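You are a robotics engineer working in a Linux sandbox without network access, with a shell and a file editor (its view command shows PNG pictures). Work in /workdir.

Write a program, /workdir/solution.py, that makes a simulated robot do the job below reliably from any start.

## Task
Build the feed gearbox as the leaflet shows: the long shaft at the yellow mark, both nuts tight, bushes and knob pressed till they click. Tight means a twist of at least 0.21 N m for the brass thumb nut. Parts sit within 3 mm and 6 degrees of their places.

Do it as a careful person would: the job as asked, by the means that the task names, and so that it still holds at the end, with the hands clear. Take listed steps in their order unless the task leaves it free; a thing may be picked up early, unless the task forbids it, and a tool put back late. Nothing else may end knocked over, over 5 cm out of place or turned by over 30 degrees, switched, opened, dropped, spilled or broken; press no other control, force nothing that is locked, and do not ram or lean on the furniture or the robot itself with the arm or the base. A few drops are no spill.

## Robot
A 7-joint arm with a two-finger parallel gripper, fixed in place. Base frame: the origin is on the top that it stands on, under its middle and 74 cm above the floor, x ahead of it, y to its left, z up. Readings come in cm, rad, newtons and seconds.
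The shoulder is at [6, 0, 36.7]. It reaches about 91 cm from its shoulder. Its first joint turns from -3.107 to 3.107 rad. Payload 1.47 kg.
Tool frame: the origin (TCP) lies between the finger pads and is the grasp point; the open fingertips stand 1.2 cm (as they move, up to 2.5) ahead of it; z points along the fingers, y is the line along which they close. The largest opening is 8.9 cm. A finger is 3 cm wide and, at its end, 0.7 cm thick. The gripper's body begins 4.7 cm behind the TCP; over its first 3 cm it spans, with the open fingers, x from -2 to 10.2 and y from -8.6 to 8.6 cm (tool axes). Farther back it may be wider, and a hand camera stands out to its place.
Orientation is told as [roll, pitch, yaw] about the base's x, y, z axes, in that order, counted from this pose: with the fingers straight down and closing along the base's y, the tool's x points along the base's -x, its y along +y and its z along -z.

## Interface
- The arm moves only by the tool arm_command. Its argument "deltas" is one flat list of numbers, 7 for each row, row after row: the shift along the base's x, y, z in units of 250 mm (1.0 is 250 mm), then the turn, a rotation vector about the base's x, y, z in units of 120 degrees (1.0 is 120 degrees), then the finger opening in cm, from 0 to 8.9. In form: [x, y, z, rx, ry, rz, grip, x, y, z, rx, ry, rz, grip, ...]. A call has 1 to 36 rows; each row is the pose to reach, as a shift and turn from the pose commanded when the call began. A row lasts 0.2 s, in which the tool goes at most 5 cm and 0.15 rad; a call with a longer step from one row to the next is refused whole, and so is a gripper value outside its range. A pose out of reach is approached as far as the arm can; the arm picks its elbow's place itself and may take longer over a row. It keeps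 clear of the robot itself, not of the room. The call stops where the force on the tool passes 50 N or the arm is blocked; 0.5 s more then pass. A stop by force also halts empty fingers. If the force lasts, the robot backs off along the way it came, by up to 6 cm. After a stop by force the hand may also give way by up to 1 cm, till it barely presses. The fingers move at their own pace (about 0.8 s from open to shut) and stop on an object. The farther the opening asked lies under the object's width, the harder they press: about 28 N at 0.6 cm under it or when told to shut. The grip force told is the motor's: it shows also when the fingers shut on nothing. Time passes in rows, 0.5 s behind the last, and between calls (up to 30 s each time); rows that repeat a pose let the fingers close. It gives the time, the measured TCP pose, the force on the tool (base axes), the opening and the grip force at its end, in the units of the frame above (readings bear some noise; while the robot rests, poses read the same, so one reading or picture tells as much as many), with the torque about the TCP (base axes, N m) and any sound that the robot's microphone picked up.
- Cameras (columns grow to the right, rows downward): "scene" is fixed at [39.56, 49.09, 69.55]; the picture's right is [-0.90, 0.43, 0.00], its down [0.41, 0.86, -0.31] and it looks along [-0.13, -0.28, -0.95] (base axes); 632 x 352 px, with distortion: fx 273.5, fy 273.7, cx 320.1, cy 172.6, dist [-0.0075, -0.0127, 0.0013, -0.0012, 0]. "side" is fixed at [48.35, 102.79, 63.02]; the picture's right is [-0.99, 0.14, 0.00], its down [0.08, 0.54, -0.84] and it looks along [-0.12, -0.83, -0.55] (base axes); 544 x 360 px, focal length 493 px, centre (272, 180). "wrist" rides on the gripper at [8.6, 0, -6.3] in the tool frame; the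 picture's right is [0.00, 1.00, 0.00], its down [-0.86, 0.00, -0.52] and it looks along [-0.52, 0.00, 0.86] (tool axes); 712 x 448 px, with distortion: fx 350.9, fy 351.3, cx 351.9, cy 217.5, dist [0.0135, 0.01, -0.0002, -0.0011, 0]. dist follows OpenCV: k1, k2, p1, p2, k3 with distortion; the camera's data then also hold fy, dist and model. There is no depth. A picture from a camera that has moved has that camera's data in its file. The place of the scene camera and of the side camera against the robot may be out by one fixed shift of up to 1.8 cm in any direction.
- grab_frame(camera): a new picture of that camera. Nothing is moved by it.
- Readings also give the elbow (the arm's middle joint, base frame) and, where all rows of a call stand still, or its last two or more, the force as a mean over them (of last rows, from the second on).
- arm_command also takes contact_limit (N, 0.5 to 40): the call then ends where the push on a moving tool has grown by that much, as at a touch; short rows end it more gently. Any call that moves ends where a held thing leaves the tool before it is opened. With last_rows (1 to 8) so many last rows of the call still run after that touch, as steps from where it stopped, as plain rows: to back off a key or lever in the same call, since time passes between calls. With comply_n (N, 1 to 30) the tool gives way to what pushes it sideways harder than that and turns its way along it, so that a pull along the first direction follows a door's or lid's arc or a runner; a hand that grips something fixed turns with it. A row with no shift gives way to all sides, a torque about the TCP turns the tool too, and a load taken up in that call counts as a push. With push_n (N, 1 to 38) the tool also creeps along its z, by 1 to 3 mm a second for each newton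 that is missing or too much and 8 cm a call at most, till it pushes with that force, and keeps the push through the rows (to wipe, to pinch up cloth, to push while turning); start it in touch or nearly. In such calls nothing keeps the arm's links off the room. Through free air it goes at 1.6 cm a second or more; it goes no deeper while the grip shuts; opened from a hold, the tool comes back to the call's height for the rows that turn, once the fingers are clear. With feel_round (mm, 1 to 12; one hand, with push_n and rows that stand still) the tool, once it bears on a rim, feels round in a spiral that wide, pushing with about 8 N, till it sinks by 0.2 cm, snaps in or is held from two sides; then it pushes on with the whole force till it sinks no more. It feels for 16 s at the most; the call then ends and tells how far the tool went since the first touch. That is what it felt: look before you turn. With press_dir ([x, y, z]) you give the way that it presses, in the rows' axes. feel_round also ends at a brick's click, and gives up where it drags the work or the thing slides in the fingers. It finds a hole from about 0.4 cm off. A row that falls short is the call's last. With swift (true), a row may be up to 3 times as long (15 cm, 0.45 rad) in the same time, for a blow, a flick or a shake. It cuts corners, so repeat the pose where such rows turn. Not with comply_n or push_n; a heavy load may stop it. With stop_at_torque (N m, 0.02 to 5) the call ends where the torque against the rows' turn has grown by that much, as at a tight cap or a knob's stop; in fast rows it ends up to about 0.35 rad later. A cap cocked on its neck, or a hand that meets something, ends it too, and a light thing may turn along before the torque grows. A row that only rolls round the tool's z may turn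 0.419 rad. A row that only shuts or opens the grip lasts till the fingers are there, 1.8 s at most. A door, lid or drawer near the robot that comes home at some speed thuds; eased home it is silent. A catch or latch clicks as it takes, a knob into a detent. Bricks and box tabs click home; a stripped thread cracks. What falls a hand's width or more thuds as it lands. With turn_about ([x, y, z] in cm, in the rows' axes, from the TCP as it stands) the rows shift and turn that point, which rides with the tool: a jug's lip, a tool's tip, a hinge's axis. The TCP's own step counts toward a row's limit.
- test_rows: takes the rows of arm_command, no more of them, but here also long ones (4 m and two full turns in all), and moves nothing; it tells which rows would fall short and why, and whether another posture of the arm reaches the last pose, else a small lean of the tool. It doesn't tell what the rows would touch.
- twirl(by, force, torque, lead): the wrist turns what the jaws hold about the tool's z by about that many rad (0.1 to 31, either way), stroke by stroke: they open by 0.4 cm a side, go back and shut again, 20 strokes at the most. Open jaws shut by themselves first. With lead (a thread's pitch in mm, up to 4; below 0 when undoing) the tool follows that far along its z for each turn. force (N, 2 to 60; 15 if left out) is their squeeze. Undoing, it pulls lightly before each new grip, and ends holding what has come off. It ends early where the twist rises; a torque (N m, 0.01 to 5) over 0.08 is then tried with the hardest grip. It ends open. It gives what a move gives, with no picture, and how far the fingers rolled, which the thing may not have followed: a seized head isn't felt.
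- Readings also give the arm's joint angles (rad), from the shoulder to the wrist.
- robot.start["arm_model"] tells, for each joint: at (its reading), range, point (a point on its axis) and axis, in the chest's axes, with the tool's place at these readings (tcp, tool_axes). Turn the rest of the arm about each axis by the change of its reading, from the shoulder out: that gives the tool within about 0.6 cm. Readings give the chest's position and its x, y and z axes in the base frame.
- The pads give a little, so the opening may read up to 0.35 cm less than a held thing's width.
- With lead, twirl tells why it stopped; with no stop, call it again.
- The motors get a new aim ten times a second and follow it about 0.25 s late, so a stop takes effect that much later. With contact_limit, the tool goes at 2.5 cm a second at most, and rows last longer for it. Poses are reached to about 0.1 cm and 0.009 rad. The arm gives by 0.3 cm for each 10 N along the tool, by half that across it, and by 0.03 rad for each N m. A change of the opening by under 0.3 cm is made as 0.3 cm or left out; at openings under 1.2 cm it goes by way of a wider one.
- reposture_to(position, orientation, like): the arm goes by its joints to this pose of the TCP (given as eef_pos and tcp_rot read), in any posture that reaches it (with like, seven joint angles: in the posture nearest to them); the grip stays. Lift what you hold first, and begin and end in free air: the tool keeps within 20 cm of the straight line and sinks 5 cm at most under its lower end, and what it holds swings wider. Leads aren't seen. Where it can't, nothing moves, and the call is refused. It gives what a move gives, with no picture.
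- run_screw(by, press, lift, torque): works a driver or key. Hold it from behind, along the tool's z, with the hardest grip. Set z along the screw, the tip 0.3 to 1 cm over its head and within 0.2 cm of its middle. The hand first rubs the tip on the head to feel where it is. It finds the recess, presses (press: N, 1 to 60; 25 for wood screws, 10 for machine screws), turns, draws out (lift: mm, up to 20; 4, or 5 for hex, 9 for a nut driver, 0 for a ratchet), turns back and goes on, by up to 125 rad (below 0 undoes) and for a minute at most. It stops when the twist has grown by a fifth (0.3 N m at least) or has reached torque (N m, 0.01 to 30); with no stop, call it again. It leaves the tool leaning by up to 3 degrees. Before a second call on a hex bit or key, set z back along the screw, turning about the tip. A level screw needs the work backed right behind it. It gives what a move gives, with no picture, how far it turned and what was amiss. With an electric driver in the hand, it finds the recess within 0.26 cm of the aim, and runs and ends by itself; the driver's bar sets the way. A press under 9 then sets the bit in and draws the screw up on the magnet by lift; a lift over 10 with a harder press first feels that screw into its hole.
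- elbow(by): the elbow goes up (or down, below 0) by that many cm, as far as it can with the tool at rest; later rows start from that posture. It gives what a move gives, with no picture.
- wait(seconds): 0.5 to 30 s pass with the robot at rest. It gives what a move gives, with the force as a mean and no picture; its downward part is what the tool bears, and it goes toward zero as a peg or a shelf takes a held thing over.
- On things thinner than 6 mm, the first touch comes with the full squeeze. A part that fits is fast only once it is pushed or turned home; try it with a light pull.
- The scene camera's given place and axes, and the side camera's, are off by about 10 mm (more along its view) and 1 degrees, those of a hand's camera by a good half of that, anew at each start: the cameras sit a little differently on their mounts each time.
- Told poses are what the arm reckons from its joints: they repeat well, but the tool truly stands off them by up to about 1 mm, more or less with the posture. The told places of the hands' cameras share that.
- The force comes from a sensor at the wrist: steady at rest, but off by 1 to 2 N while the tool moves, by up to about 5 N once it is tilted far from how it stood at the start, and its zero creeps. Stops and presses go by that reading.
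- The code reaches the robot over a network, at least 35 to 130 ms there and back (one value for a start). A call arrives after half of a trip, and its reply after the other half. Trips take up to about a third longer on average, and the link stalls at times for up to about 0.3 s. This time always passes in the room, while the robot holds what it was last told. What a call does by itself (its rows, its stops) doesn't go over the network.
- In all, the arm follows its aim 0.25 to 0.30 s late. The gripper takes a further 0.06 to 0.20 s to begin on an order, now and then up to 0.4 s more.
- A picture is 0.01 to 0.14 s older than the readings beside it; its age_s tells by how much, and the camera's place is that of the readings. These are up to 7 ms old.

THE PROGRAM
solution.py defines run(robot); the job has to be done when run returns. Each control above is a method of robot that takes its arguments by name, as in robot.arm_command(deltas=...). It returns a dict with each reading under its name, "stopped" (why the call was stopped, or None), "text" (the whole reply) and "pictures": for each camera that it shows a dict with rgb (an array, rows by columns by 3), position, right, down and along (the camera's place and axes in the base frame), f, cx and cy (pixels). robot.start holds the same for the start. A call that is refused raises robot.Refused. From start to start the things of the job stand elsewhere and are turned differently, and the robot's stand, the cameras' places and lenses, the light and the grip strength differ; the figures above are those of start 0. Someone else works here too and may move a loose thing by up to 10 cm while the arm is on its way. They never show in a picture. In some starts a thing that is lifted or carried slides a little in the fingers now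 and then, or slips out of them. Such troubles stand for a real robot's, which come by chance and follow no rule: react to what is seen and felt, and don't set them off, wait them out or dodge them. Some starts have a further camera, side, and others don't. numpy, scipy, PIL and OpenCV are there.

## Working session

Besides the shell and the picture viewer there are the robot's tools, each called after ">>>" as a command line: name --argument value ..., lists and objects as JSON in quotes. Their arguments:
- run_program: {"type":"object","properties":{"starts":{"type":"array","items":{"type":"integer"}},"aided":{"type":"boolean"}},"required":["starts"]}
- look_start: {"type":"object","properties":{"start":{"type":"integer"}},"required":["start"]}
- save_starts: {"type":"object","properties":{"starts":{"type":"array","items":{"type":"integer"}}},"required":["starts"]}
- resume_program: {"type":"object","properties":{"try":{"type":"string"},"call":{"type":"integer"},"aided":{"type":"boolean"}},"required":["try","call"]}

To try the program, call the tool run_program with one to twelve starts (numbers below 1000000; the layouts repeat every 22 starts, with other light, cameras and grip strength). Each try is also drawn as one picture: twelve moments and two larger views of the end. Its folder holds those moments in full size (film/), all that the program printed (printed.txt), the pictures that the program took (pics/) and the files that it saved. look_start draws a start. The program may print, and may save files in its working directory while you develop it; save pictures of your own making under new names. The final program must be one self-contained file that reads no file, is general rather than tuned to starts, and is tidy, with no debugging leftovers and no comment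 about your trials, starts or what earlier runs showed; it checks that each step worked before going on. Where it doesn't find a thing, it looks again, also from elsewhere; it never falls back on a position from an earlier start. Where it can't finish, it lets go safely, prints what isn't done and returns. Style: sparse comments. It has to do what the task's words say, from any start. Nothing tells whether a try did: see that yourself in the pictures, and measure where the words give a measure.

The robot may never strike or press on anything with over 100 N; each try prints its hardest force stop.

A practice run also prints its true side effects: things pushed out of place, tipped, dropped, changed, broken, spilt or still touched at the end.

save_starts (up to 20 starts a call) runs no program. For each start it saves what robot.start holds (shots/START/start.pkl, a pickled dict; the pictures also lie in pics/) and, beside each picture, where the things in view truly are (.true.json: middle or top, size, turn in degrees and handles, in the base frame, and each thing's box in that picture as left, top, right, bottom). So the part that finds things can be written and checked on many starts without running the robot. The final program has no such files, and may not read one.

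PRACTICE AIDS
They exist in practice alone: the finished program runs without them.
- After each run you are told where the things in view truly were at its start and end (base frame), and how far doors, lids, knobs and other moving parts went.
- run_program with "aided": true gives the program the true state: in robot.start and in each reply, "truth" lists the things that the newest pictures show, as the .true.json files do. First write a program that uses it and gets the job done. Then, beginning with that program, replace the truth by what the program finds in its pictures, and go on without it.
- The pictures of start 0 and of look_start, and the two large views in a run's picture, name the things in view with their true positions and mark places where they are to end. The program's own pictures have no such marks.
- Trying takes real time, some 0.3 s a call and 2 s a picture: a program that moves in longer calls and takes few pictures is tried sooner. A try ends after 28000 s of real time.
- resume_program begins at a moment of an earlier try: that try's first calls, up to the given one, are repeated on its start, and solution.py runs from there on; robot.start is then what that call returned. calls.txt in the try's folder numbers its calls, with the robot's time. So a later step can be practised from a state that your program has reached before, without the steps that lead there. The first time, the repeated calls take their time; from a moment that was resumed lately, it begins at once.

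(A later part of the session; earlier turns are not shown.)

View /workdir/runs/033_start116/film.png

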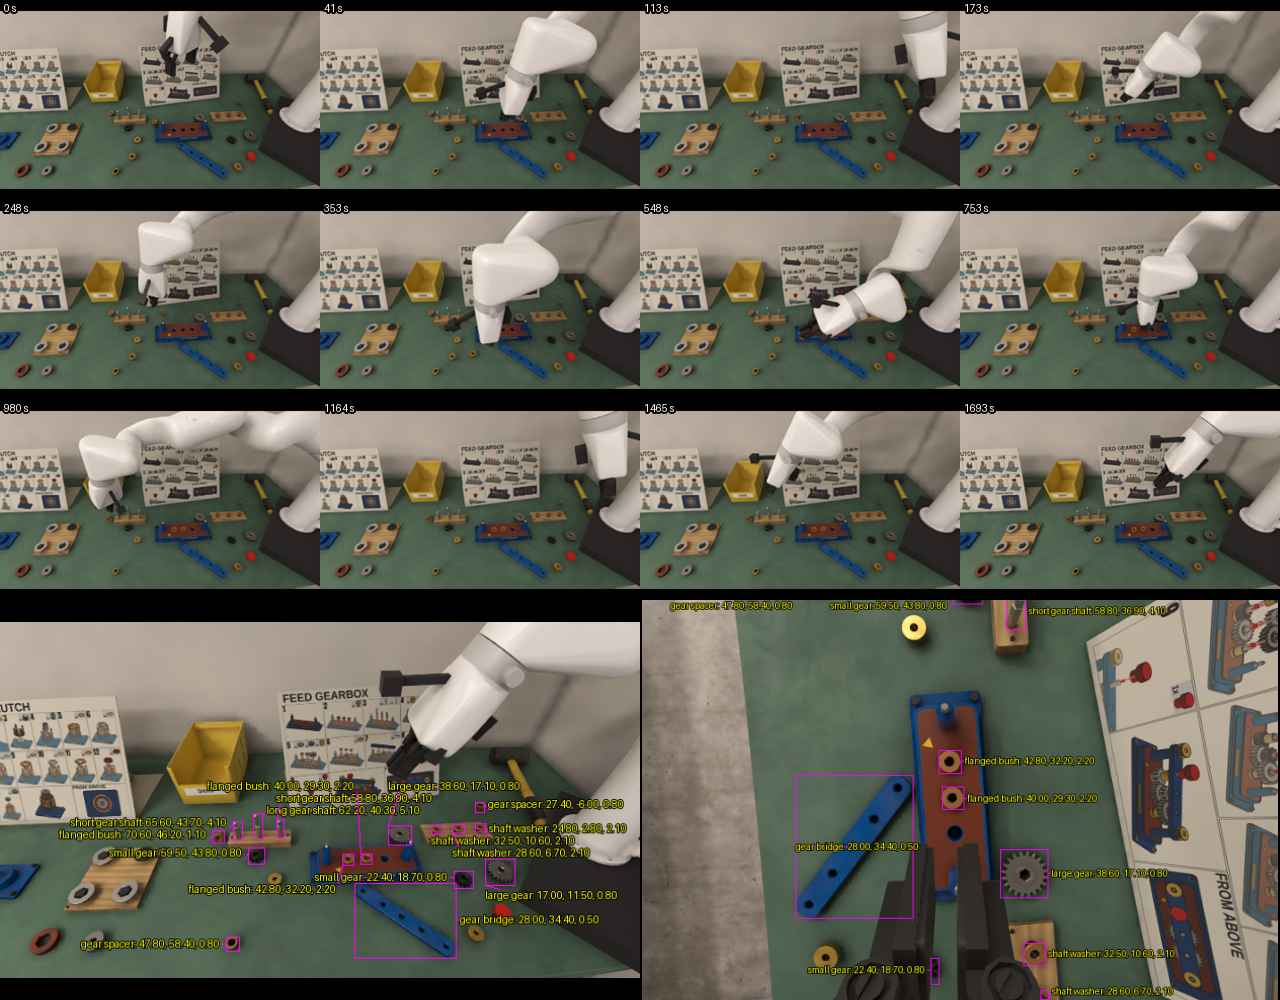

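```bash
cd /workdir; cat src/a_base.py src/d_bench.py src/e_arm.py
```

```text
"""Builds the feed gearbox. Lengths are in cm, angles in rad, forces in N."""
import heapq
import math
from collections import Counter, namedtuple
from contextlib import suppress
from copy import copy
from dataclasses import dataclass
from functools import cached_property, lru_cache, partial
from itertools import combinations, product

import cv2
import numpy as np
from scipy import fft, ndimage
from scipy.optimize import least_squares, minimize
from scipy.spatial.distance import cdist
from scipy.spatial.transform import Rotation


class Trouble(Exception):
    """A step went wrong in a way that a fresh look and another try may mend."""


PI = math.pi
DEG = PI / 180
UP = np.array([0.0, 0.0, 1.0])
TOOL_DOWN = np.diag([-1.0, 1.0, -1.0])
CAMERA_IN_TOOL = np.array([8.6, 0.0, -6.3])
SHOULDER = np.array([6.0, 0.0, 36.7])

# The housing's own axes: x along the bores towards the yellow mark, z up from the bench.
PLATE_Z, PLATE_X, PLATE_Y = 2.6, 10.0, 3.2
BORE_RADIUS = 0.965
A, B, C = 4.0, 0.0, -4.0
STUDS = (8.5, -8.5)


def rot(vector):
    return Rotation.from_rotvec(vector).as_matrix()


def rotvec(matrix):
    return Rotation.from_matrix(matrix).as_rotvec()


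def yawed(angle):
    c, s = math.cos(angle), math.sin(angle)
    return np.array([[c, -s, 0], [s, c, 0], [0, 0, 1.0]])


def tool_axes(heading, tilt=0.0):
    """The camera lies behind the heading; a positive tilt points the fingers to its side."""
    c, s = math.cos(tilt), math.sin(tilt)
    return yawed(heading) @ np.array([[c, 0, s], [0, 1, 0], [-s, 0, c]]) @ TOOL_DOWN


def turned_to(R, axis):
    """The axes R, turned the shortest way till their z lies along an axis."""
    return Rotation.align_vectors([axis], [R[:, 2]])[0].as_matrix() @ R


def wrap(angle, period=2 * PI):
    return (angle + period / 2) % period - period / 2


def azimuth(p):
    return math.atan2(p[1] - SHOULDER[1], p[0] - SHOULDER[0])


def norm(v):
    return np.linalg.norm(v, axis=-1)


def circle(count):
    a = np.arange(count) * 2 * PI / count
    return np.c_[np.cos(a), np.sin(a), 0 * a]


class Pose(namedtuple('Pose', 'p R')):
    def __call__(self, *local):
        return np.asarray(local[0] if len(local) == 1 else local, float) @ self.R.T + self.p

    def __matmul__(self, other):
        return Pose(self(other.p), self.R @ other.R)

    def local(self, points):
        return (np.asarray(points, float) - self.p) @ self.R

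    def inverse(self):
        return Pose(-self.p @ self.R, self.R.T)

    def moved(self, shift):
        return Pose(self.p + shift, self.R)

    def at_height(self, z):
        return Pose(np.r_[self.p[:2], z], self.R)

    @property
    def lean(self):
        return math.acos(min(1, abs(self.R[2, 2])))

    @property
    def yaw(self):
        return math.atan2(-self.R[0, 1], self.R[1, 1])


def upright(x, y, z=0.0, yaw=0.0):
    return Pose(np.array([x, y, z], float), yawed(yaw))


@dataclass(eq=False)
class Part:
    kind: Kind
    pose: Pose
    fitted: bool = False
    home: 'Part' = None
    stray: bool = False
    hemmed_in: int = 0

    @property
    def standing(self):
        return self.pose.R[2, 2] > 0.9999

    def solids(self):
        return self.kind.solids(self.pose)

    def encloses(self, points):
        return self.kind.depth(self.pose.local(points)) > 0


def solid(pose, half_x, half_y, radius, low, high):
    """A box with rounded uprights; with no half sides, a cylinder."""
    return Pose(pose(0, 0, (low + high) / 2), pose.R), np.array([half_x, half_y, (high - low) / 2]), radius


def outside(local, half, radius):
    out = abs(local) - half
    side = norm(np.maximum(out[..., :2], 0)) + np.minimum(out[..., :2].max(-1), 0) - radius
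    return np.hypot(np.maximum(side, 0), np.maximum(out[..., 2], 0)) + np.minimum(np.maximum(side, out[..., 2]), 0)


def distance(points, shape):
    return outside(shape[0].local(points), *shape[1:])


def corners(shape, margin):
    pose, half, radius = shape
    ring = circle(16) @ yawed(PI / 16).T
    ring = ring * (radius + margin) + np.sign(ring) * half
    return pose(np.vstack([ring - UP * half, ring + UP * (half + margin)]))


ORIGIN = upright(0, 0)
POLE = solid(upright(-10, 18), 0, 0, 3.5, 10, 150)
STAND = [solid(upright(0, 4.5), 14.2, 18, 0, 6, 10.5), solid(ORIGIN, 0, 0, 11.8, 0, 6),
         solid(upright(*SHOULDER[:2]), 0, 0, 7, 10, 44), POLE]


def housing_solids(pose):
    return [solid(pose, 11.7, 3.6, 0.5, 0, 0.9), solid(pose, 9.4, 2.7, 0.9, 0, PLATE_Z)] + [
        solid(pose @ upright(x, 0), 0, 0, radius, 0, top) for x in STUDS for radius, top in ((1.0, 7.05), (0.4, 8.7))]


def nearest(views, point):
    return sorted((view for view in views if view.sees(point)), key=lambda view: norm(view.camera.p - point))[:3]


def straight_runs(rim, facing):
    """The longest straight runs among a footprint's rim points, each with a pose on it that faces away from a point."""
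    for _ in range(3):
        best = np.zeros(len(rim), bool)
        for yaw in np.arange(0, 2 * PI, DEG) if len(rim) else ():
            depth = (rim - facing) @ yawed(yaw)[:, 1]
            for level in np.arange(max(depth.min(), 0), min(depth.min() + 3, depth.max()), 0.5):
                near = abs(depth - level) < 0.6
                if near.sum() > best.sum():
                    best, foot = near, upright(*rim[near].mean(0)[:2], 0, yaw)
        if best.sum() < 12:
            return
        yield foot, rim[best]
        rim = rim[~best]


def leaning_board(views, foot, run):
    """The foot, the ends and the lean of a printed board, such as the leaflet, if one rises from a straight run."""
    ends = np.percentile(foot.local(run)[:, 0], [0, 100])
    x, up = np.meshgrid(np.arange(ends[0] + 1, ends[1] - 1, 0.25), np.arange(1, 16, 0.25))
    shades = [cv2.GaussianBlur(view.rgb[..., 0], (0, 0), 2.5) for view in views]

    def unlikeness(lean, shift=0.0, turn=0.0):
        face = (foot @ upright(0, shift, 0, turn))(np.dstack([x, up * math.sin(lean), up * math.cos(lean)]))
        looks = [(view.sample(shade, view.project(face)), view.sees(face)) for view, shade in zip(views, shades)]
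        return -np.mean([np.corrcoef(a[s & t], b[s & t])[0, 1] for (a, s), (b, t) in combinations(looks, 2)
                         if (s & t).mean() > 0.12] or 0)

    first = np.array([min(np.arange(4, 50, 3) * DEG, key=unlikeness), 0, 0])
    simplex = first + np.diag([0.05, -0.5, 0.02, 0])[:, :3]
    best = minimize(lambda x: unlikeness(*x), first, method='Nelder-Mead',
                    options=dict(initial_simplex=simplex, maxfev=60))
    lean, shift, turn = best.x
    return (foot @ upright(0, shift, 0, turn), ends, lean) if best.fun < -0.6 and lean > 0.1 else None


class Bench:
    """What stands where: the housing, the parts, and the heights of all other things."""
    HALF, WALLS = (50, 36), (-64, -43)

    def __init__(self, housing):
        self.housing, self.parts, self.fixtures, self.last_seen, self.board = housing, [], [], [], None
        x, y = np.mgrid[-self.HALF[0]:self.HALF[0] + 1, -self.HALF[1]:self.HALF[1] + 1]
        self.cells = housing(np.dstack([x, y, 0 * x]))
        self.mat, self.open = np.zeros((2, *x.shape), bool)
        self.set_heights(np.zeros(x.shape))

    def set_heights(self, heights):
        taken = np.arange(45) < heights[..., None]
        self.room = ndimage.distance_transform_edt(~taken) - 0.8 if taken.any() else np.full(taken.shape, 99.0)

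    def solids(self, but=None):
        return STAND + housing_solids(self.housing) + [
            shape for part in self.parts + self.fixtures if part is not but for shape in part.solids()]

    def carve(self, views):
        """Space is free where some view sees the mat, or a known thing, through it."""
        voxels = self.cells[:, :, None] + UP * (np.arange(32)[:, None] + 0.5)
        free, seen = np.zeros(voxels.shape[:3], bool), np.zeros(self.mat.shape, bool)
        for view in views:
            clear = np.uint8(view.colours[..., MAT] > 0.5) * 255
            self.mat |= view.sample(clear, view.project(self.cells)) > 200
            clear[view.silhouette(self.solids()[len(STAND):], 0.5) > 0] = 255
            free |= view.sample(clear, view.project(voxels)) > 200
            seen |= view.sample(view.colours, view.project(self.cells)).sum(2) > 0.99
        top, square = np.zeros(self.mat.shape, np.uint8), np.ones((3, 3))
        self.mat = ndimage.binary_opening(self.mat, square)
        cv2.fillConvexPoly(top, cv2.convexHull(np.int32(np.argwhere(self.mat)[:, ::-1])), 1)
        self.top = ndimage.distance_transform_edt(top)
        self.open |= ndimage.binary_opening(free[..., 0], square)
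        taken = seen & ~free[..., 0] & (self.top > 1) & (distance(self.cells + 8 * UP, STAND[0]) > 1.5)
        heights = np.cumprod(~free, 2).sum(2) * ndimage.binary_opening(taken, square)
        labels, count = ndimage.label(heights > 0)
        for own in (labels == i for i in range(1, count + 1)):
            rim = self.cells[own & ~ndimage.binary_erosion(own) & ndimage.binary_dilation(self.mat, iterations=2)]
            for foot, run in straight_runs(rim, self.housing.p) if len(rim) > 30 else ():
                self.board = self.board or leaning_board(views, foot, run)
        if self.board:
            foot, ends, lean = self.board
            x, y, _ = foot.local(self.cells).transpose(2, 0, 1)
            own = np.isin(labels, labels[(x > ends[0]) & (x < ends[1]) & (abs(y - 3) < 1)]) & (heights > 0)
            front = np.r_[ends, x[own & (abs(y - 3) < 1)]]
            under = own & (x > front.min() - 4) & (x < front.max() + 4)
            heights = np.where(under, np.minimum(heights, np.maximum(y / math.tan(lean), 1)), heights)
        self.set_heights(heights)

    def lookup(self, grid, points, order=1):
        index = self.housing.local(points) + [*self.HALF, -0.5]
        return ndimage.map_coordinates(grid, np.moveaxis(index, -1, 0)[:grid.ndim], order=order, mode='nearest')

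    def room_at(self, points):
        """How far points are from the walls and from things that are no parts."""
        return np.minimum(self.lookup(self.room, points), (self.housing.local(points)[..., :2] - self.WALLS).min(-1))

    def gauge(self, but=None, enough=2.0):
        """A function that tells how far some points stay from everything but one part."""
        middles, axes, halves, radii = map(np.array, zip(*[(*pose, *size) for pose, *size in self.solids(but)]))

        def clearance(points):
            i, j = np.nonzero(cdist(points, middles) < norm(halves) + radii + enough)
            gaps = outside(np.einsum('nk,nkl->nl', points[i] - middles[j], axes[j]), halves[j], radii[j])
            return min(gaps.min(initial=enough), self.room_at(points).min())

        return clearance

    def ground(self, points):
        """The height of what something dropped at these points would land on."""
        heights = np.zeros(points.shape[:-1])
        for shape in self.solids():
            top, under = corners(shape, 0)[:, 2].max(), distance(points * [1, 1, 0] + shape[0].p * UP, shape) < 0
            heights[under] = np.maximum(heights[under], top * (top < 9))
        return heights

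    def new_things(self, pairs, kinds):
        """Where things of these kinds' colours have come to lie, from pairs of a later and an earlier view."""
        grid = self.housing(np.mgrid[-44:44:0.25, -34:30:0.25, 0:1][..., 0].T)
        grid[..., 2] = self.ground(grid) + 0.6
        votes, voters = np.zeros((2, *grid.shape[:2]))
        for view, before in pairs:
            new, seen = view.changes(before)
            new *= cv2.dilate(np.max([view.share_of(kind.colour) for kind in kinds], 0), None, iterations=2)
            seen *= 1 - view.silhouette([shape for part in self.parts for shape in part.solids()], 0.1)
            pixels = view.project(grid)
            votes += view.sample(new * seen, pixels)
            voters += view.sample(seen, pixels)
        share = votes / (voters + 0.5) * self.lookup(self.open, grid, 0)
        labels, count = ndimage.label(ndimage.binary_closing(ndimage.binary_opening(share > 0.4), iterations=2))
        patches = sorted((labels == i + 1 for i in range(count)), key=lambda own: -share[own].sum())
        return [grid[own].mean(0) for own in patches if own.sum() > 10]

    def open_spots(self, part):
        """Places on the mat with room for a part and the hand, the best first."""
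        room = np.min([distance(self.cells, shape) for shape in self.solids(part)], 0)
        room = np.minimum(np.minimum(room, self.top), self.room_at(self.cells) - 3)
        far = norm(self.cells[..., :2] - SHOULDER[:2])
        cost = -np.minimum(room, 6) + 0.08 * norm(self.cells - self.housing.p) + 0.3 * np.maximum(abs(far - 45) - 12, 0)
        for _ in range(8):
            spot = self.cells.reshape(-1, 3)[cost.argmin()]
            cost[norm(self.cells - spot) < 6] = math.inf
            yield spot

    def forget(self, part):
        self.parts = [other for other in self.parts if other is not part]
        self.last_seen.append(part.pose(part.kind.middle))

    def add(self, part):
        middle = part.pose(part.kind.middle)
        if all(norm(other.pose(other.kind.middle) - middle) > 0.6 for other in self.parts if other.kind is part.kind):
            self.parts.append(part)
            note('stray', part.kind.name, part.pose.p, math.acos(np.clip(part.pose.R[2, 2], -1, 1)) / DEG, part.kind.bottom(part.pose))

    def locate(self, part, view, reach):
        """Corrects a part's pose from a close view. A shaft is found by its rack."""
        seen = part.home if part.home and part.kind in SHAFTS else part
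        pose, score = fit_standing(seen.kind, seen.pose, [view], reach)
        note('locate', seen.kind.name, pose.p - seen.pose.p, rotvec(pose.R @ seen.pose.R.T)[2] / DEG, score)
        if score < (0.22 if part.stray or seen.kind.teeth else 0.35):
            raise Trouble(f'the {part.kind.name} is not where it was')
        shift = pose @ seen.pose.inverse()
        for other in [seen] + [other for other in self.parts if other.home is seen and not other.fitted]:
            other.pose = shift @ other.pose

    def still_there(self, part, views):
        near = nearest(views, part.pose.p)
        score = fit_standing(part.kind, part.pose, near, 0.24)[1] if near else 1
        note('there', part.kind.name, score)
        return score > 0.2

    def settle(self, kind, pose):
        """A part at a measured pose, set straight where it clearly rests on something flat or in a socket."""
        if kind.reversible and pose.R[2, 2] < 0:
            pose = pose @ Pose(2 * kind.middle, rot([PI, 0, 0]))
        for fixture in self.fixtures:
            for x, z, own in SOCKETS[fixture.kind]:
                socket = fixture.pose @ upright(x, 0, z)
                fits = kind is own or {kind, own} == set(SHAFTS)
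                if fits and norm(socket.p - pose.p) < 0.4 and pose.R[2, 2] > 0.98:
                    return Part(kind, socket, home=fixture)
        straight = (kind.laid(pose, axis) for axis in (UP, -UP, pose.R[:, 2] * [1, 1, 1e-9]))
        pose = next((other for other in straight if norm(other(kind.hull) - pose(kind.hull)).max() < 0.3), pose)
        gap = kind.bottom(pose) - self.ground(pose(kind.middle)[None])[0]
        return Part(kind, pose.moved(-gap * UP * (abs(gap) < 0.25)), stray=True)

    def in_mid_air(self, kind, pose):
        return kind.bottom(pose) > 0.6 and all(distance(pose(kind.body), shape).min() > 0.7 for shape in self.solids())

    def identify(self, spot, kinds, views):
        """The score and the part, of one of these kinds, that best explain the views of a spot."""
        near = [part for part in self.parts if norm(part.pose.p - spot) < 18]
        views = [view.without(shape for part in near if not part.fitted for shape in part.solids()) for view in views]
        floor = spot * [1, 1, 0] + np.mgrid[-3.6:3.7:0.2, -3.6:3.7:0.2, 0:1].reshape(3, -1).T
        highest, found = max(self.ground(floor).max(), spot[2]), [(0, None, None)]
        for kind in kinds:
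            places = np.vstack([floor + z * UP for z in np.arange(0.2, highest + min(kind.radius, 4.6) + 0.3, 0.2)])
            score, pose = recognise(kind, spot, places, views, near)
            found.append((score - 0.3 * (pose is not None and self.in_mid_air(kind, pose)), pose, kind))
        note('identify', self.housing.local(spot), [(k.name, round(float(s), 2)) for s, _, k in found[1:]])
        score, pose, kind = max(found, key=lambda entry: entry[0])
        return score, pose and self.settle(kind, pose)

    def take_stock(self, views, kinds, least=0.32):
        """Finds the parts that stand on the mat. Returns them, the surest first."""
        plan, found = Plan(views, self.housing @ upright(3, 0), 45, 30), []
        for kind in kinds:
            for colour, pose in plan.find(kind)[:6]:
                pose, edges = fit_standing(kind, pose, nearest(views, pose.p), 0.32)
                found.append((colour * edges / (0.7 if kind.teeth else 1), Part(kind, pose)))
        parts = []
        for score, part in sorted(found, key=lambda entry: -entry[0]):
            taken = self.solids() + [shape for other in parts for shape in other.solids()]
            if score > least and all(distance(part.pose(0, 0, 0.5), shape) > 0.5 for shape in taken):
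                parts.append(part)
        return parts


def skin(low, high, step):
    """Points on the faces of a box."""
    axes = [np.linspace(a, b, max(2, math.ceil((b - a) / step) + 1)) for a, b in zip(low, high)]
    grid = np.stack(np.meshgrid(*axes), -1).reshape(-1, 3)
    return grid[((grid == low) | (grid == high)).any(1)]


@lru_cache(None)
def hand_points(opening):
    """The outside of the fingers, the gripper, the camera and the wrist, in the tool's axes."""
    finger = skin((-1, 0, 0), (1, 1, 1), 0.34)[:, :2]
    finger = np.unique(finger[(abs(finger[:, 0]) == 1) | (finger[:, 1] % 1 == 0)], axis=0)
    parts = [skin((-3.9, -5.7, -15.5), (3.9, 5.7, -8), 1.5), skin((-2, -5.7, -8), (2, 5.7, -4.7), 0.9),
             skin((-6, -2, -13), (-3.5, 2, -8), 1.3), skin((3, -2.2, -10.5), (11.5, 2.2, -6), 1.1)]
    parts += [circle(16) * 4.4 - z * UP for z in range(16, 27, 2)]
    for depth in (0, 0.3, 0.6, 1, 1.5, 2, 2.6, 3.2, 3.8, 4.4, 5, 5.7, 6.5, 7.5, 8.5, 10):
        thickness = np.interp(depth, [0, 1, 3.5, 5, 6.5], [0.7, 1.3, 2.0, 3.3, 4.4])
        layer = np.c_[1.5 * finger[:, 0], opening / 2 + thickness * finger[:, 1], np.full(len(finger), -depth)]
        parts += [layer * [1, side, 1] + fingertip(opening) * UP for side in (-1, 1)]
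    return np.vstack(parts)


class Kinematics:
    def __init__(self, start):
        model, chest = start['arm_model'], np.array(start['chest position'], float)
        self.at, self.limits = np.array(model['at']), np.array(model['range'])
        self.points, self.axes = np.array(model['point']) + chest, np.array(model['axis'], float)
        self.axes /= norm(self.axes)[:, None]
        self.tool = Pose(np.array(model['tcp']) + chest, np.array(model['tool_axes'], float).T)

    def forward(self, q):
        link, points, axes = ORIGIN, [], []
        for point, axis, turn in zip(self.points, self.axes, rot(self.axes * (q - self.at)[:, None])):
            points.append(link(point))
            axes.append(link.R @ axis)
            link = link @ Pose(point - turn @ point, turn)
        return link @ self.tool, np.array(points), np.array(axes)

    def solve(self, pose):
        """The joint angles with the elbow upright, or None near a limit or with the arm stretched or leaning back."""
        wrist = pose(0, 0, -24.7)
        if norm(wrist - SHOULDER) > 73:
            return None
        q = np.array([azimuth(wrist), 0.4, 0, 2.0, 0, 0.8, wrap(azimuth(wrist) - pose.yaw - PI)])
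        stiff = np.array([0, 0, 9e-4, 0, 1e-6, 0, 0])
        for _ in range(40):
            tool, points, axes = self.forward(q)
            error = np.r_[(pose.p - tool.p) / 20, rotvec(pose.R @ tool.R.T)]
            jacobian = np.r_[np.cross(axes, tool.p - points).T / 20, axes.T]
            step = np.linalg.solve(jacobian.T @ jacobian + np.diag(stiff + 1e-4), jacobian.T @ error - stiff * q)
            q = q + step * min(1, 0.4 / (abs(step).max() + 1e-9))
            if abs(step).max() < 2e-3:
                break
        q[6] = wrap(q[6])
        spare = np.minimum(q - self.limits[:, 0], self.limits[:, 1] - q)
        easy = (spare > [0.1, 0.1, 2.5, 0.08, 1, 0.1, 0.3]).all() and q[1] > -0.7 and q[3] > 0.75
        return q if easy and norm(error) < 0.005 else None


class Arm:
    def __init__(self, robot):
        self.robot, self.state = robot, robot.start
        self.kinematics = Kinematics(robot.start)
        self.aim, self.opening, self.mount, self.clicked = self.tool, 8.9, np.zeros(6), False

    @property
    def tool(self):
        turn = Rotation.from_euler('xyz', self.state['tcp_rot']).as_matrix()
        return Pose(np.array(self.state['eef_pos'], float), turn @ TOOL_DOWN)

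    @property
    def width(self):
        return max(self.state['gripper_width'], 0)

    def call(self, control, aim=None, **arguments):
        """Runs a control. Tells whether it ran to its end."""
        self.state = getattr(self.robot, control)(**arguments)
        self.clicked |= any(line.startswith('heard') and ('snap' in line or 'click' in line)
                            for line in self.state['text'].splitlines())
        through = not self.state['stopped'] and 'out of reach' not in self.state['text']
        self.aim = aim if aim and through else self.tool
        return through

    def rows(self, poses, **options):
        deltas = [np.r_[(pose.p - self.aim.p) / 25, rotvec(pose.R @ self.aim.R.T) / (120 * DEG), self.opening]
                  for pose in poses]
        aim = None if 'push_n' in options else poses[-1]
        return self.call('arm_command', aim, deltas=np.ravel(deltas).tolist(), **options)

    def move(self, pose, step=2.5, **options):
        start, turn = self.aim, rotvec(pose.R @ self.aim.R.T)
        count = max(1, math.ceil(norm(pose.p - start.p) / step), math.ceil(norm(turn) / 0.1))
        poses = [Pose(start.p + (pose.p - start.p) * share, rot(turn * share) @ start.R)
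                 for share in np.linspace(0, 1, count + 1)[1:]] + [pose]
        return all(self.rows(poses[i:i + 36], **options) for i in range(0, len(poses), 36))

    def stay(self, count=2, **options):
        return self.rows([self.aim] * count, **options)

    def grip(self, opening):
        self.opening = float(np.clip(opening, 0, 8.9))
        self.stay(3)

    def jump(self, pose, q):
        angles = Rotation.from_matrix(pose.R @ TOOL_DOWN).as_euler('xyz')
        if not self.call('reposture_to', pose, position=pose.p.tolist(), orientation=angles.tolist(), like=q.tolist()):
            raise Trouble('the arm was stopped on its way')

    def look(self):
        for _ in range(4):
            before = self.tool
            self.stay()
            if norm(self.tool(CAMERA_IN_TOOL) - before(CAMERA_IN_TOOL)) < 0.15:
                break
        return View(self.robot.grab_frame(camera='wrist')['pictures']['wrist'], self.tool, self.width, self.mount)
```

```bash
cd /workdir; cat src/f_hand.py
```

```text
# For each kind: its width between the pads, and how far above its bottom the fingertips reach.
GRIPS = {BUSH: (2.4, 1.6), WASHER: (2.4, -0.15), SPACER: (2.0, 0.35), NUT: (2.8, 0.42), KNOB: (3.0, 1.2),
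         SMALL_GEAR: (3.37, 0.4), LARGE_GEAR: (5.4, 0.4), SHORT_SHAFT: (1.1, 3.2), LONG_SHAFT: (1.1, 3.2),
         BRIDGE: (3.0, 0.25)}
TILTS = np.array([0, 8, -8, 16, -16, 24, -24, 32, -32, 40]) * DEG
STEEP_TILTS = np.array([-37, 46, 52, 57]) * DEG
HOVER, ABOVE_ALL, RELEASE = 12.5, 33.0, 0.7
Grip = namedtuple('Grip', 'width waist depth')
Grasp = namedtuple('Grasp', 'grip tool near hover opening')


def ranked(options):
    """Each option yields its costs one by one while it is checked, and returns a result if it passes."""
    queue = [(0.0, i, option) for i, option in enumerate(options)]
    while queue:
        cost, i, option = heapq.heappop(queue)
        try:
            heapq.heappush(queue, (cost + next(option), i, option))
        except StopIteration as end:
            if end.value:
                yield cost, end.value


def cheapest(options):
    return next(ranked(options), (math.inf, None))


def headings(part):
    """The headings at which the pads meet flats, two teeth, or just the round side."""
    kind, yaw, axis = part.kind, part.pose.yaw, part.pose.R[:, 2]
    if kind.bar:
        return math.atan2(*part.pose.R[1::-1, 0]) + np.arange(2) * PI
    if kind.teeth and part.pose.lean < 0.35:
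        return yaw + (np.arange(kind.teeth) + 0.5) * 2 * PI / kind.teeth
    if kind in SHAFTS and part.standing:
        return yaw + (np.arange(6) + 0.5) * PI / 3
    turns = np.arange(36) * PI / 18
    return math.atan2(axis[1], axis[0]) * (not part.standing) + turns[abs(np.sin(turns)) * norm(axis[:2]) < 0.2]


def grips(part):
    """Where the pads can bear: on the widest ring and, once a part has fallen over, on any long one."""
    def waist(low, high):
        return np.array([(x, 0, z) for x in (range(-9, 10) if kind.bar else [0]) for z in np.linspace(low, high, 11)])

    kind, (width, reach) = part.kind, GRIPS[part.kind]
    widest = waist(0, kind.height) if kind.bar else waist(*kind.widest[1:])
    yield Grip(width, widest, widest[:, 2].mean() - reach)
    for radius, low, high in () if part.standing or kind.teeth else sorted(kind.rings)[:-1]:
        if high - low > 1.1:
            yield Grip(2 * radius, waist(low, high), 0.45)


def grasp_pose(part, grip, heading, tilt, offset, deeper):
    axes, thin = tool_axes(heading, tilt), part.kind in (WASHER, *SHAFTS)
    anchor = part.pose(grip.waist.mean(0)) - UP * (grip.depth + deeper)
    tool = Pose(anchor - axes @ [offset - np.clip(tilt / (30 * DEG), -0.8, 0.8), 0, fingertip(grip.width)], axes)
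    lowest = min(tool(x, 0, fingertip(grip.width - 0.3))[2] for x in (-1.5, 1.5))
    return tool.moved(UP * max(0, (0.08 if thin else 0.2) - lowest))


def held_as(part, grip, tool):
    """The part's pose in the tool's axes, once the pads have centred it and squared it up."""
    hold, waist = tool.inverse() @ part.pose, grip.waist.mean(0)
    axis = hold.R[:, 2] * [1, 0, 1] / norm(hold.R[::2, 2])
    if part.kind.teeth or (part.kind in SHAFTS and part.standing):
        R = turned_to(hold.R, axis)
    else:
        R = np.c_[np.cross([0, 1, 0], axis), [0, 1, 0], axis]
    return Pose(hold(waist) * [1, 0, 1] - R @ waist, R)


def bite(kind, grip, hold):
    """How far inside the pads' edges the part is held; nothing if they would meet a wider ring first."""
    x, _, z = hold(grip.waist).T
    wider = [shape for shape in kind.solids(hold) if shape[2] > grip.width / 2 + 0.06]
    if any(distance(hand_points(grip.width), shape).min() < 0.12 for shape in wider):
        return 0
    return np.minimum(1.5 - abs(x), fingertip(grip.width) - z).max()


def sunk(tool, opening):
    """How much higher the hand would have to be to keep off the bench."""
    points = hand_points(opening)
    return (np.minimum(0.04 + 0.15 * (fingertip(opening) - points[:, 2]), 0.8) - tool(points)[:, 2]).max()


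def lowered(kind, hold, span, tilt):
    """The pose of a held part as near to the mat as the hand at this tilt can take it."""
    pose = Pose(np.zeros(3), tool_axes(0, tilt) @ hold.R)
    pose = pose.moved(-pose(kind.middle) * [1, 1, 0] - UP * kind.bottom(pose))
    return pose.moved(UP * max(0, sunk(pose @ hold.inverse(), span + RELEASE) + 0.01))


def resting(kind, hold, span):
    """The ways to put a held part on the mat, each with its cost: standing, else lying, else upside down."""
    rests = ([(90, 30, 20), (0, 6, 30)] if kind in SHAFTS else [(0, 0, 0)] if kind.bar else
             [(0, 12, 0), (90, 18, 20), (180, 12, 40)] if kind is BUSH else [(0, 18, 0), (90, 12, 20), (180, 12, 40)])
    swivel = math.atan2(-hold.R[0, 2], -hold.R[2, 2])
    for lean, (rest, slack, cost) in product(range(-180, 180, 6), rests):
        tilt = wrap(lean * DEG - swivel)
        off = abs((min(abs(lean), 180 - abs(lean)) if kind.reversible else abs(lean)) - rest)
        if off <= slack and STEEP_TILTS[0] <= tilt <= STEEP_TILTS[-1]:
            pose = lowered(kind, hold, span, tilt)
            if (fall := kind.bottom(pose)) < (1.0 if rest == 90 else 0.3):
                yield cost + 0.2 * off + 3 * max(0, abs(tilt) - 0.4) + 8 * fall, pose


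def wrist_turn(tool):
    return abs(wrap(azimuth(tool.p) - tool.yaw - PI))


def detours(pose):
    """Nearby poses that a way may lead through, each with its cost: lifts, swings and turns of the wrist."""
    inward, shoulder = -yawed(azimuth(pose.p))[:, 0], upright(*SHOULDER[:2])
    excess = np.clip(norm((pose.p - SHOULDER)[:2]) - 45, -10, 20)
    for up, back in ((6, 0), (16, 0), (6, 10), (16, 18), (28, 8)):
        yield 10, pose.moved(up * UP + back * inward)
    yield 10, Pose(pose.p + 10 * UP + excess * inward, tool_axes(pose.yaw))
    for (up, back), swing in product(((1, 0), (8, -6), (22, -12)), (0.3, 0, -0.3)):
        yield 50, shoulder @ upright(0, 0, 0, swing) @ shoulder.inverse() @ pose.moved(up * UP + back * inward)
    for turn in (0.8, -0.8, 1.6, -1.6):
        yield 50, Pose(pose.p + 2 * UP, yawed(turn) @ pose.R)


class Hand:
    """Plans and makes the arm's moves about the bench."""

    def __init__(self, arm, bench):
        self.arm, self.bench = arm, bench
        self.held, self.hold, self.span, self.missed = None, None, 0.0, []
        self.aside, self.sightings, self.trail = 0.0, 0, []

    def posture(self, tool):
        q = self.arm.kinematics.solve(tool)
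        if q is not None:
            joints = self.arm.kinematics.forward(q)[1]
            wrist = min(self.bench.room_at(joints[4:5])[0], joints[4, 2] - 2,
                        *(distance(joints[4], shape) for shape in STAND))
            if wrist > 6 and distance(joints[2:4], POLE).min() > 6:
                return q
        return None

    def can_follow(self, *tools):
        """Whether the arm gets along these poses in straight lines without swinging its elbow."""
        halfway = [Pose((a.p + b.p) / 2, a.R) for a, b in zip(tools, tools[1:])]
        return all(q is not None and abs(q[4]) < 0.8 for q in map(self.posture, [*tools, *halfway]))

    def clear_between(self, q0, q1):
        gauge, points = self.bench.gauge(self.held), hand_points(round(self.arm.width, 1))[::3]
        if self.held:
            points = np.vstack([points] + [corners(shape, 0) for shape in Part(self.held.kind, self.hold).solids()])
        length = abs(q1 - q0).max()
        shares = np.linspace(0, 1, 6 + int(8 * length))
        tools = [self.arm.kinematics.forward(q0 + (q1 - q0) * share)[0] for share in shares]
        gaps = np.minimum(1.5, 0.3 + min(8, 6 * length) * np.minimum(shares, 1 - shares))
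        lowest = min(tools[0].p[2], tools[-1].p[2]) - 4.5
        return all((tool.p[2] > lowest or lowest > ABOVE_ALL) and gauge(tool(points)) > gap
                   for tool, gap in zip(tools[1:-1], gaps[1:-1]))

    def route(self, goal):
        """The stops of a clear way by the joints, each with its posture, or None."""
        tolls, poses = zip((0, self.arm.aim), (0, goal), *detours(self.arm.aim), *detours(goal),
                           *product([40], self.trail[-5:]))
        gauge, points = self.bench.gauge(self.held), hand_points(round(self.arm.width, 1))
        least = min(1.3, *(gauge(end(points)) for end in poses[:2])) - 0.1

        @lru_cache(None)
        def posture(i):
            if i == 0:
                return np.array(self.arm.state['joint angles'])
            return self.posture(poses[i]) if gauge(poses[i](points)) > least else None

        queue, reached = [(0, 0, (0,))], set()
        while queue and posture(1) is not None:
            _, cost, (*way, last) = heapq.heappop(queue)
            if last in reached or posture(last) is None:
                continue
            if way and not self.clear_between(posture(way[-1]), posture(last)):
                continue
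            if last == 1:
                return [(poses[i], posture(i)) for i in (*way[1:], last)]
            reached.add(last)
            for i, pose in enumerate(poses):
                further = cost + tolls[i] + norm(pose.p - poses[last].p)
                heapq.heappush(queue, (further + norm(goal.p - pose.p), further, (*way, last, i)))
        return None

    def try_travel(self, tool):
        stops = self.route(tool)
        try:
            for pose, q in stops or ():
                self.arm.jump(pose, q)
                self.trail.append(pose)
        except self.arm.robot.Refused:
            return False
        return bool(stops)

    def travel(self, tool):
        if not self.try_travel(tool):
            raise Trouble('there is no clear way for the arm')

    def look_at(self, target, away, heading=None, pitch=88):
        """A view of the target, from as nearly above as the arm can manage."""
        usual = azimuth(target) + PI if heading is None else heading
        gauge, points = self.bench.gauge(), hand_points(round(self.arm.width, 1))
        leans, turns = (0, -12, 12, -24, 24, -36), (0, 30, -30, 60, -60, 90, -90, 130, -130)
        options = product(leans, turns, (away, away + 6, away + 14))
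        for lean, turn, far in sorted(options, key=lambda o: abs(o[0]) + 0.15 * abs(o[1]) + 2.5 * o[2]):
            axes = tool_axes(usual + turn * DEG, (pitch + lean - 59) * DEG)
            tool = Pose(target - axes @ (CAMERA_IN_TOOL + far * np.array([-0.52, 0, 0.86])), axes)
            if gauge(tool(points)) > 1.5 and self.posture(tool) is not None and self.try_travel(tool):
                return self.arm.look()
        raise Trouble('there is no place to look from')

    def placings(self, part, hold, span, targets):
        """Those of the targets, each a cost and a pose of the part, that the hand can serve; the cheapest first."""
        gauge = self.bench.gauge(part)

        def option(cost, target):
            tool = target @ hold.inverse()
            yield cost + 0.3 * wrist_turn(tool)
            gap = min(gauge(tool(hand_points(opening))) for opening in (span, span + RELEASE))
            if gap > 0.12 and sunk(tool, span + RELEASE) <= 0:
                yield 4 * max(0, 0.6 - gap)
                if self.can_follow(tool, tool.moved(UP * (HOVER - target.p[2]))):
                    return target

        return ranked(option(*target) for target in targets)

    def placing(self, part, hold, span, targets):
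        return next(self.placings(part, hold, span, targets), (math.inf, None))

    def plan_grasp(self, part, later):
        """The cheapest grasp and its cost; `later` gives the cost of what follows from a way of holding the part."""
        kind, gauge, costs = part.kind, self.bench.gauge(part), {}
        levels = part.pose(kind.hull)[:, 2]

        def option(grip, heading, tilt, offset, deeper):
            yield (4 * abs(tilt) + abs(offset) * (0.5 if kind.bar else 2) + 3 * abs(deeper)
                   + 20 * (grip.width < 1))
            tool, width = grasp_pose(part, grip, heading, tilt, offset, deeper), grip.width
            skew = abs(tool.R[:, 1] @ part.pose.R[:, 2])
            if skew > 0.5 or norm(tool(0, 0, -24.7) - SHOULDER) > 71:
                return None
            yield 0.2 * wrist_turn(tool) + 10 * skew + 3 * sum(
                norm(rotvec(tool.R @ old.R.T)) < 0.3 and norm(tool.p - old.p) < 1.5 for old in self.missed)
            hold = held_as(part, grip, tool)
            key = tuple(np.r_[width, hold.p, hold.R[0]].round(2))
            if key not in costs:
                depth = bite(kind, grip, hold)
                sound = depth > 0.22 and sunk(tool, width) <= 0
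                costs[key] = 12 * max(0, 0.55 - depth) + later(hold, width) if sound else math.inf
            if costs[key] == math.inf:
                return None
            yield costs[key]
            gaps = {extra: min(gauge(tool(hand_points(width + extra))), 0.7) for extra in (1.1, 0.6)}
            extra = max(gaps, key=lambda extra: gaps[extra] + 0.5 * extra)
            gap = min(gaps[extra], gauge(tool(hand_points(width))))
            if gap < 0.08:
                return None
            yield 5 * max(0, 0.7 - gap) + 2 * (1.1 - extra)
            low = levels.max() - tool(0, 0, fingertip(width))[2] + 1.2
            back, rest = tool.R[:, 2] / tool.R[2, 2], max(HOVER - levels.min() - low, 0.8)
            for first, second in [(UP, UP), (UP, back)] + [(back, back)] * bool(levels.min() < 0.3):
                path = [tool.moved(first * low + second * rest * share) for share in (0, 0.5, 1)]
                clear = all(gauge(pose(hand_points(width + extra))) > 0.15 for pose in path)
                if clear and self.can_follow(tool, path[0], path[-1]):
                    return Grasp(grip, tool, path[0], path[-1], width + extra)

        count, spacing = (3, 1.5) if kind.bar else (2, 0.4) if part.standing else (4, 0.4)
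        offsets = np.arange(-count, count + 1) * spacing
        tilts = TILTS if part.standing else np.r_[TILTS, STEEP_TILTS]
        depths = (0, 0.4, -0.28) if part.stray else (0,)
        return cheapest(option(*choice) for choice in product(grips(part), headings(part), tilts, offsets, depths))

    def shove(self, part):
        """Pushes a part that the fingers can't get round to where it has more room."""
        arm, gauge, points = self.arm, self.bench.gauge(part), hand_points(0)
        hull, middle = part.pose(part.kind.hull), part.pose(part.kind.middle)
        body = hull[hull[:, 2] > hull[:, 2].min() + 0.2]

        def option(bearing, length, turn, aside, level):
            way, across = yawed(bearing).T[:2]
            yield 0.3 * length + abs(aside) + level + 6 * (2 - gauge(body + way * length)) + 3 * sum(
                norm(old.p - middle) < 3 and old.R[:, 0] @ way > 0.8 for old in self.missed)
            if min(gauge(body + way * far) for far in np.arange(0.5, length)) < min(gauge(body), 0) - 0.1:
                return None
            tip = middle + way * (((hull - middle) @ way).min() - 2) + across * aside
            start = Pose(tip, tool_axes(bearing + turn)).at_height(hull[:, 2].min() + level + fingertip(0))
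            end = start.moved(way * (length + 0.5))
            path = [start.moved(way * far) for far in np.arange(0, length + 1)]
            path += [start.moved(UP * z) for z in (2, 5, 9)]
            clear = level < np.ptp(hull[:, 2]) - 0.2 and all(gauge(tool(points)) > 0.12 for tool in path)
            far_from_edge = self.bench.lookup(self.bench.top, end.p[None])[0] > 5
            if clear and far_from_edge and self.can_follow(path[-1], start, end):
                return path[-1], start, end, Pose(middle, yawed(bearing))

        bearings = math.atan2(*part.pose.R[1::-1, 2]) + np.arange(24) * PI / 12
        plan = cheapest(option(*choice) for choice in product(
            bearings, (2.5, 5, 9), np.arange(4) * PI / 2, (0, 0.6, -0.6, 1.2, -1.2), (0.15, 0.5, 1.1)))[1]
        if not plan:
            raise Trouble(f'the {part.kind.name} lies where the fingers cannot get at it')
        hover, start, end, tried = plan
        note('shove', self.bench.housing.local(start.p).round(1), self.bench.housing.local(end.p).round(1))
        self.missed.append(tried)
        arm.grip(0)
        self.travel(hover)
        if arm.move(start, 0.5, contact_limit=4):
            arm.move(end, 0.5, contact_limit=6)
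        part.pose = part.pose.moved(arm.aim.p * [1, 1, 0] - start.p * [1, 1, 0])
        self.rise()

    def straddle(self, part, grasp):
        """Brings the open fingers round a part. Returns the grasp, corrected by a close look."""
        arm, planned = self.arm, part.pose
        note('grasp', part.kind.name, grasp.tool.p, grasp.tool.yaw / DEG, math.asin(grasp.tool.R[2, 0]) / DEG, grasp.opening, bite(part.kind, grasp.grip, held_as(part, grasp.grip, grasp.tool)), grasp.grip.width)
        self.missed.append(grasp.tool)
        self.travel(grasp.hover)
        arm.grip(grasp.opening)
        if not arm.move(grasp.near, contact_limit=6):
            raise Trouble(f'something is in the way of the {part.kind.name}')
        self.bench.locate(part, arm.look(), 0.32)
        tag('near', part)
        tool, near, hover = (part.pose @ planned.inverse() @ pose for pose in (grasp.tool, grasp.near, grasp.hover))
        arm.move(near)
        for _ in range(2):
            arm.move(tool, 0.4, contact_limit=4)
            if norm(arm.aim.p - tool.p) < 0.25:
                return grasp._replace(tool=tool, near=near, hover=hover)
        raise Trouble(f'the fingers met something beside the {part.kind.name}')

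    def pick(self, part, grasp):
        arm, grasp, width = self.arm, self.straddle(part, grasp), grasp.grip.width
        arm.grip(width - 0.8)
        if not -0.35 < arm.width - width < 0.3:
            raise Trouble(f'the fingers missed the {part.kind.name}')
        self.held, self.span = part, width
        self.hold = held_as(part, grasp.grip, arm.tool).moved([0, self.aside, 0])
        if not arm.move(grasp.near, 0.5, contact_limit=14):
            self.held = None
            raise Trouble(f'the {part.kind.name} could not be lifted')
        self.missed.pop()
        arm.move(grasp.hover)
        self.check_held()

    def holding(self):
        return self.held and self.arm.width > max(self.span - 0.55, 0.3)

    def check_held(self):
        if not self.holding():
            raise Trouble(f'the {self.held.kind.name} slipped out of the fingers')

    def has_swivelled(self):
        """Looks how the part sits in the fingers by now. The pads centre it, so a sideways offset is the camera's."""
        view, before = self.arm.look(), self.hold
        self.check_held()
        tag('held', Part(self.held.kind, view.tool @ self.hold))
        hold = fit_held(self.held.kind, before, view)
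        seen = fit(self.held.kind, view.tool @ hold, [view], [slide(view.tool.R[:, 1], 0.16, 0.04)])[0]
        self.sightings += 1
        shift = (view.tool.local(seen.p) - hold.p)[1] / self.sightings
        self.hold, self.aside = hold.moved([0, shift, 0]), self.aside + shift
        note('aside', self.aside)
        return not np.allclose(hold.R, before.R)

    def put(self, pose, step=0.2, limit=6):
        """Takes the held part to a pose, or as far as it goes. Returns the pose, shifted to where it got."""
        self.arm.move(pose @ self.hold.inverse(), step, contact_limit=limit)
        self.check_held()
        return Pose(self.arm.tool(self.hold.p), pose.R)

    def sink(self, pose, z, step=0.2, limit=6):
        """Lowers the held part, giving way to what guides it, till it stays caught or rests at about z."""
        last, pose = math.inf, self.put(pose.at_height(z - 0.3), step, 3)
        while z + 0.1 < pose.p[2] < last - 0.1:
            last, pose = pose.p[2], self.put(pose.at_height(z - 0.3), step, limit)
        note('sink', z, pose.p[2], self.bench.housing.local(pose.p)[:2])
        return pose

    def feel_for_hole(self, poses, rim):
        """Touches down too lightly to swivel the held part, at one pose after another. Ends where it sank deepest."""
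        touches = []
        for pose in poses:
            touches.append(self.sink(self.put(pose.at_height(rim + 0.25)), rim - 0.4, 0.04, 3))
            if touches[-1].p[2] < rim - 0.2:
                return touches[-1]
            self.put(touches[-1].at_height(rim + 0.25))
        return self.put(min(touches, key=lambda pose: pose.p[2]).at_height(rim + 0.25))

    def seat(self, pose, z, nudges, slack=0.5):
        """Lowers the part to z. Where it catches, it is lifted and tried with the nudges for that height."""
        caught = None
        while (pose := self.sink(pose, z, 0.1 if caught else 0.2)).p[2] > z + slack:
            if not caught or pose.p[2] < caught.p[2] - 0.3:
                caught, ways = pose, iter(nudges(pose.p[2]))
            nudge = next(ways, None)
            if not nudge:
                return None
            self.put(pose.moved(0.2 * UP))
            pose = nudge(caught).at_height(pose.p[2] + 0.2)
            self.put(pose)
        return pose

    def hover_over(self, targets):
        """Carries the held part over the first of some poses that can be reached, if any."""
        for _, target in targets:
            if self.try_travel(target.at_height(HOVER) @ self.hold.inverse()):
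                return target
        return None

    def let_go(self):
        self.arm.grip(self.arm.width + RELEASE)
        self.held = None
        self.rise()

    def rise(self, height=HOVER + 2.5):
        arm = self.arm
        arm.move(arm.aim.moved(UP * 1.5), 0.75)
        tops = [arm.aim.moved(way * max(height - arm.aim.p[2], 0)) for way in (UP, arm.aim.R[:, 2] / arm.aim.R[2, 2])]
        arm.move(next((top for top in tops if self.can_follow(arm.aim, top)), arm.aim))

    def press(self, top, heading):
        """Presses on a point with the closed fingertips till something clicks."""
        arm = self.arm
        tool = Pose(top + UP * fingertip(0), tool_axes(heading))
        arm.grip(0)
        self.travel(tool.moved(UP * max(HOVER - top[2], 3)))
        arm.move(tool.moved(UP * 1.2), contact_limit=8)
        arm.move(tool.moved(UP * -0.3), 0.15, contact_limit=3)
        note('touch', arm.tool.p[2] - tool.p[2])
        for force in (15, 25, 32, 38):
            if not arm.clicked:
                arm.stay(5, push_n=force)
        note('pressed', arm.tool.p[2] - tool.p[2], arm.clicked)
        self.rise()
```

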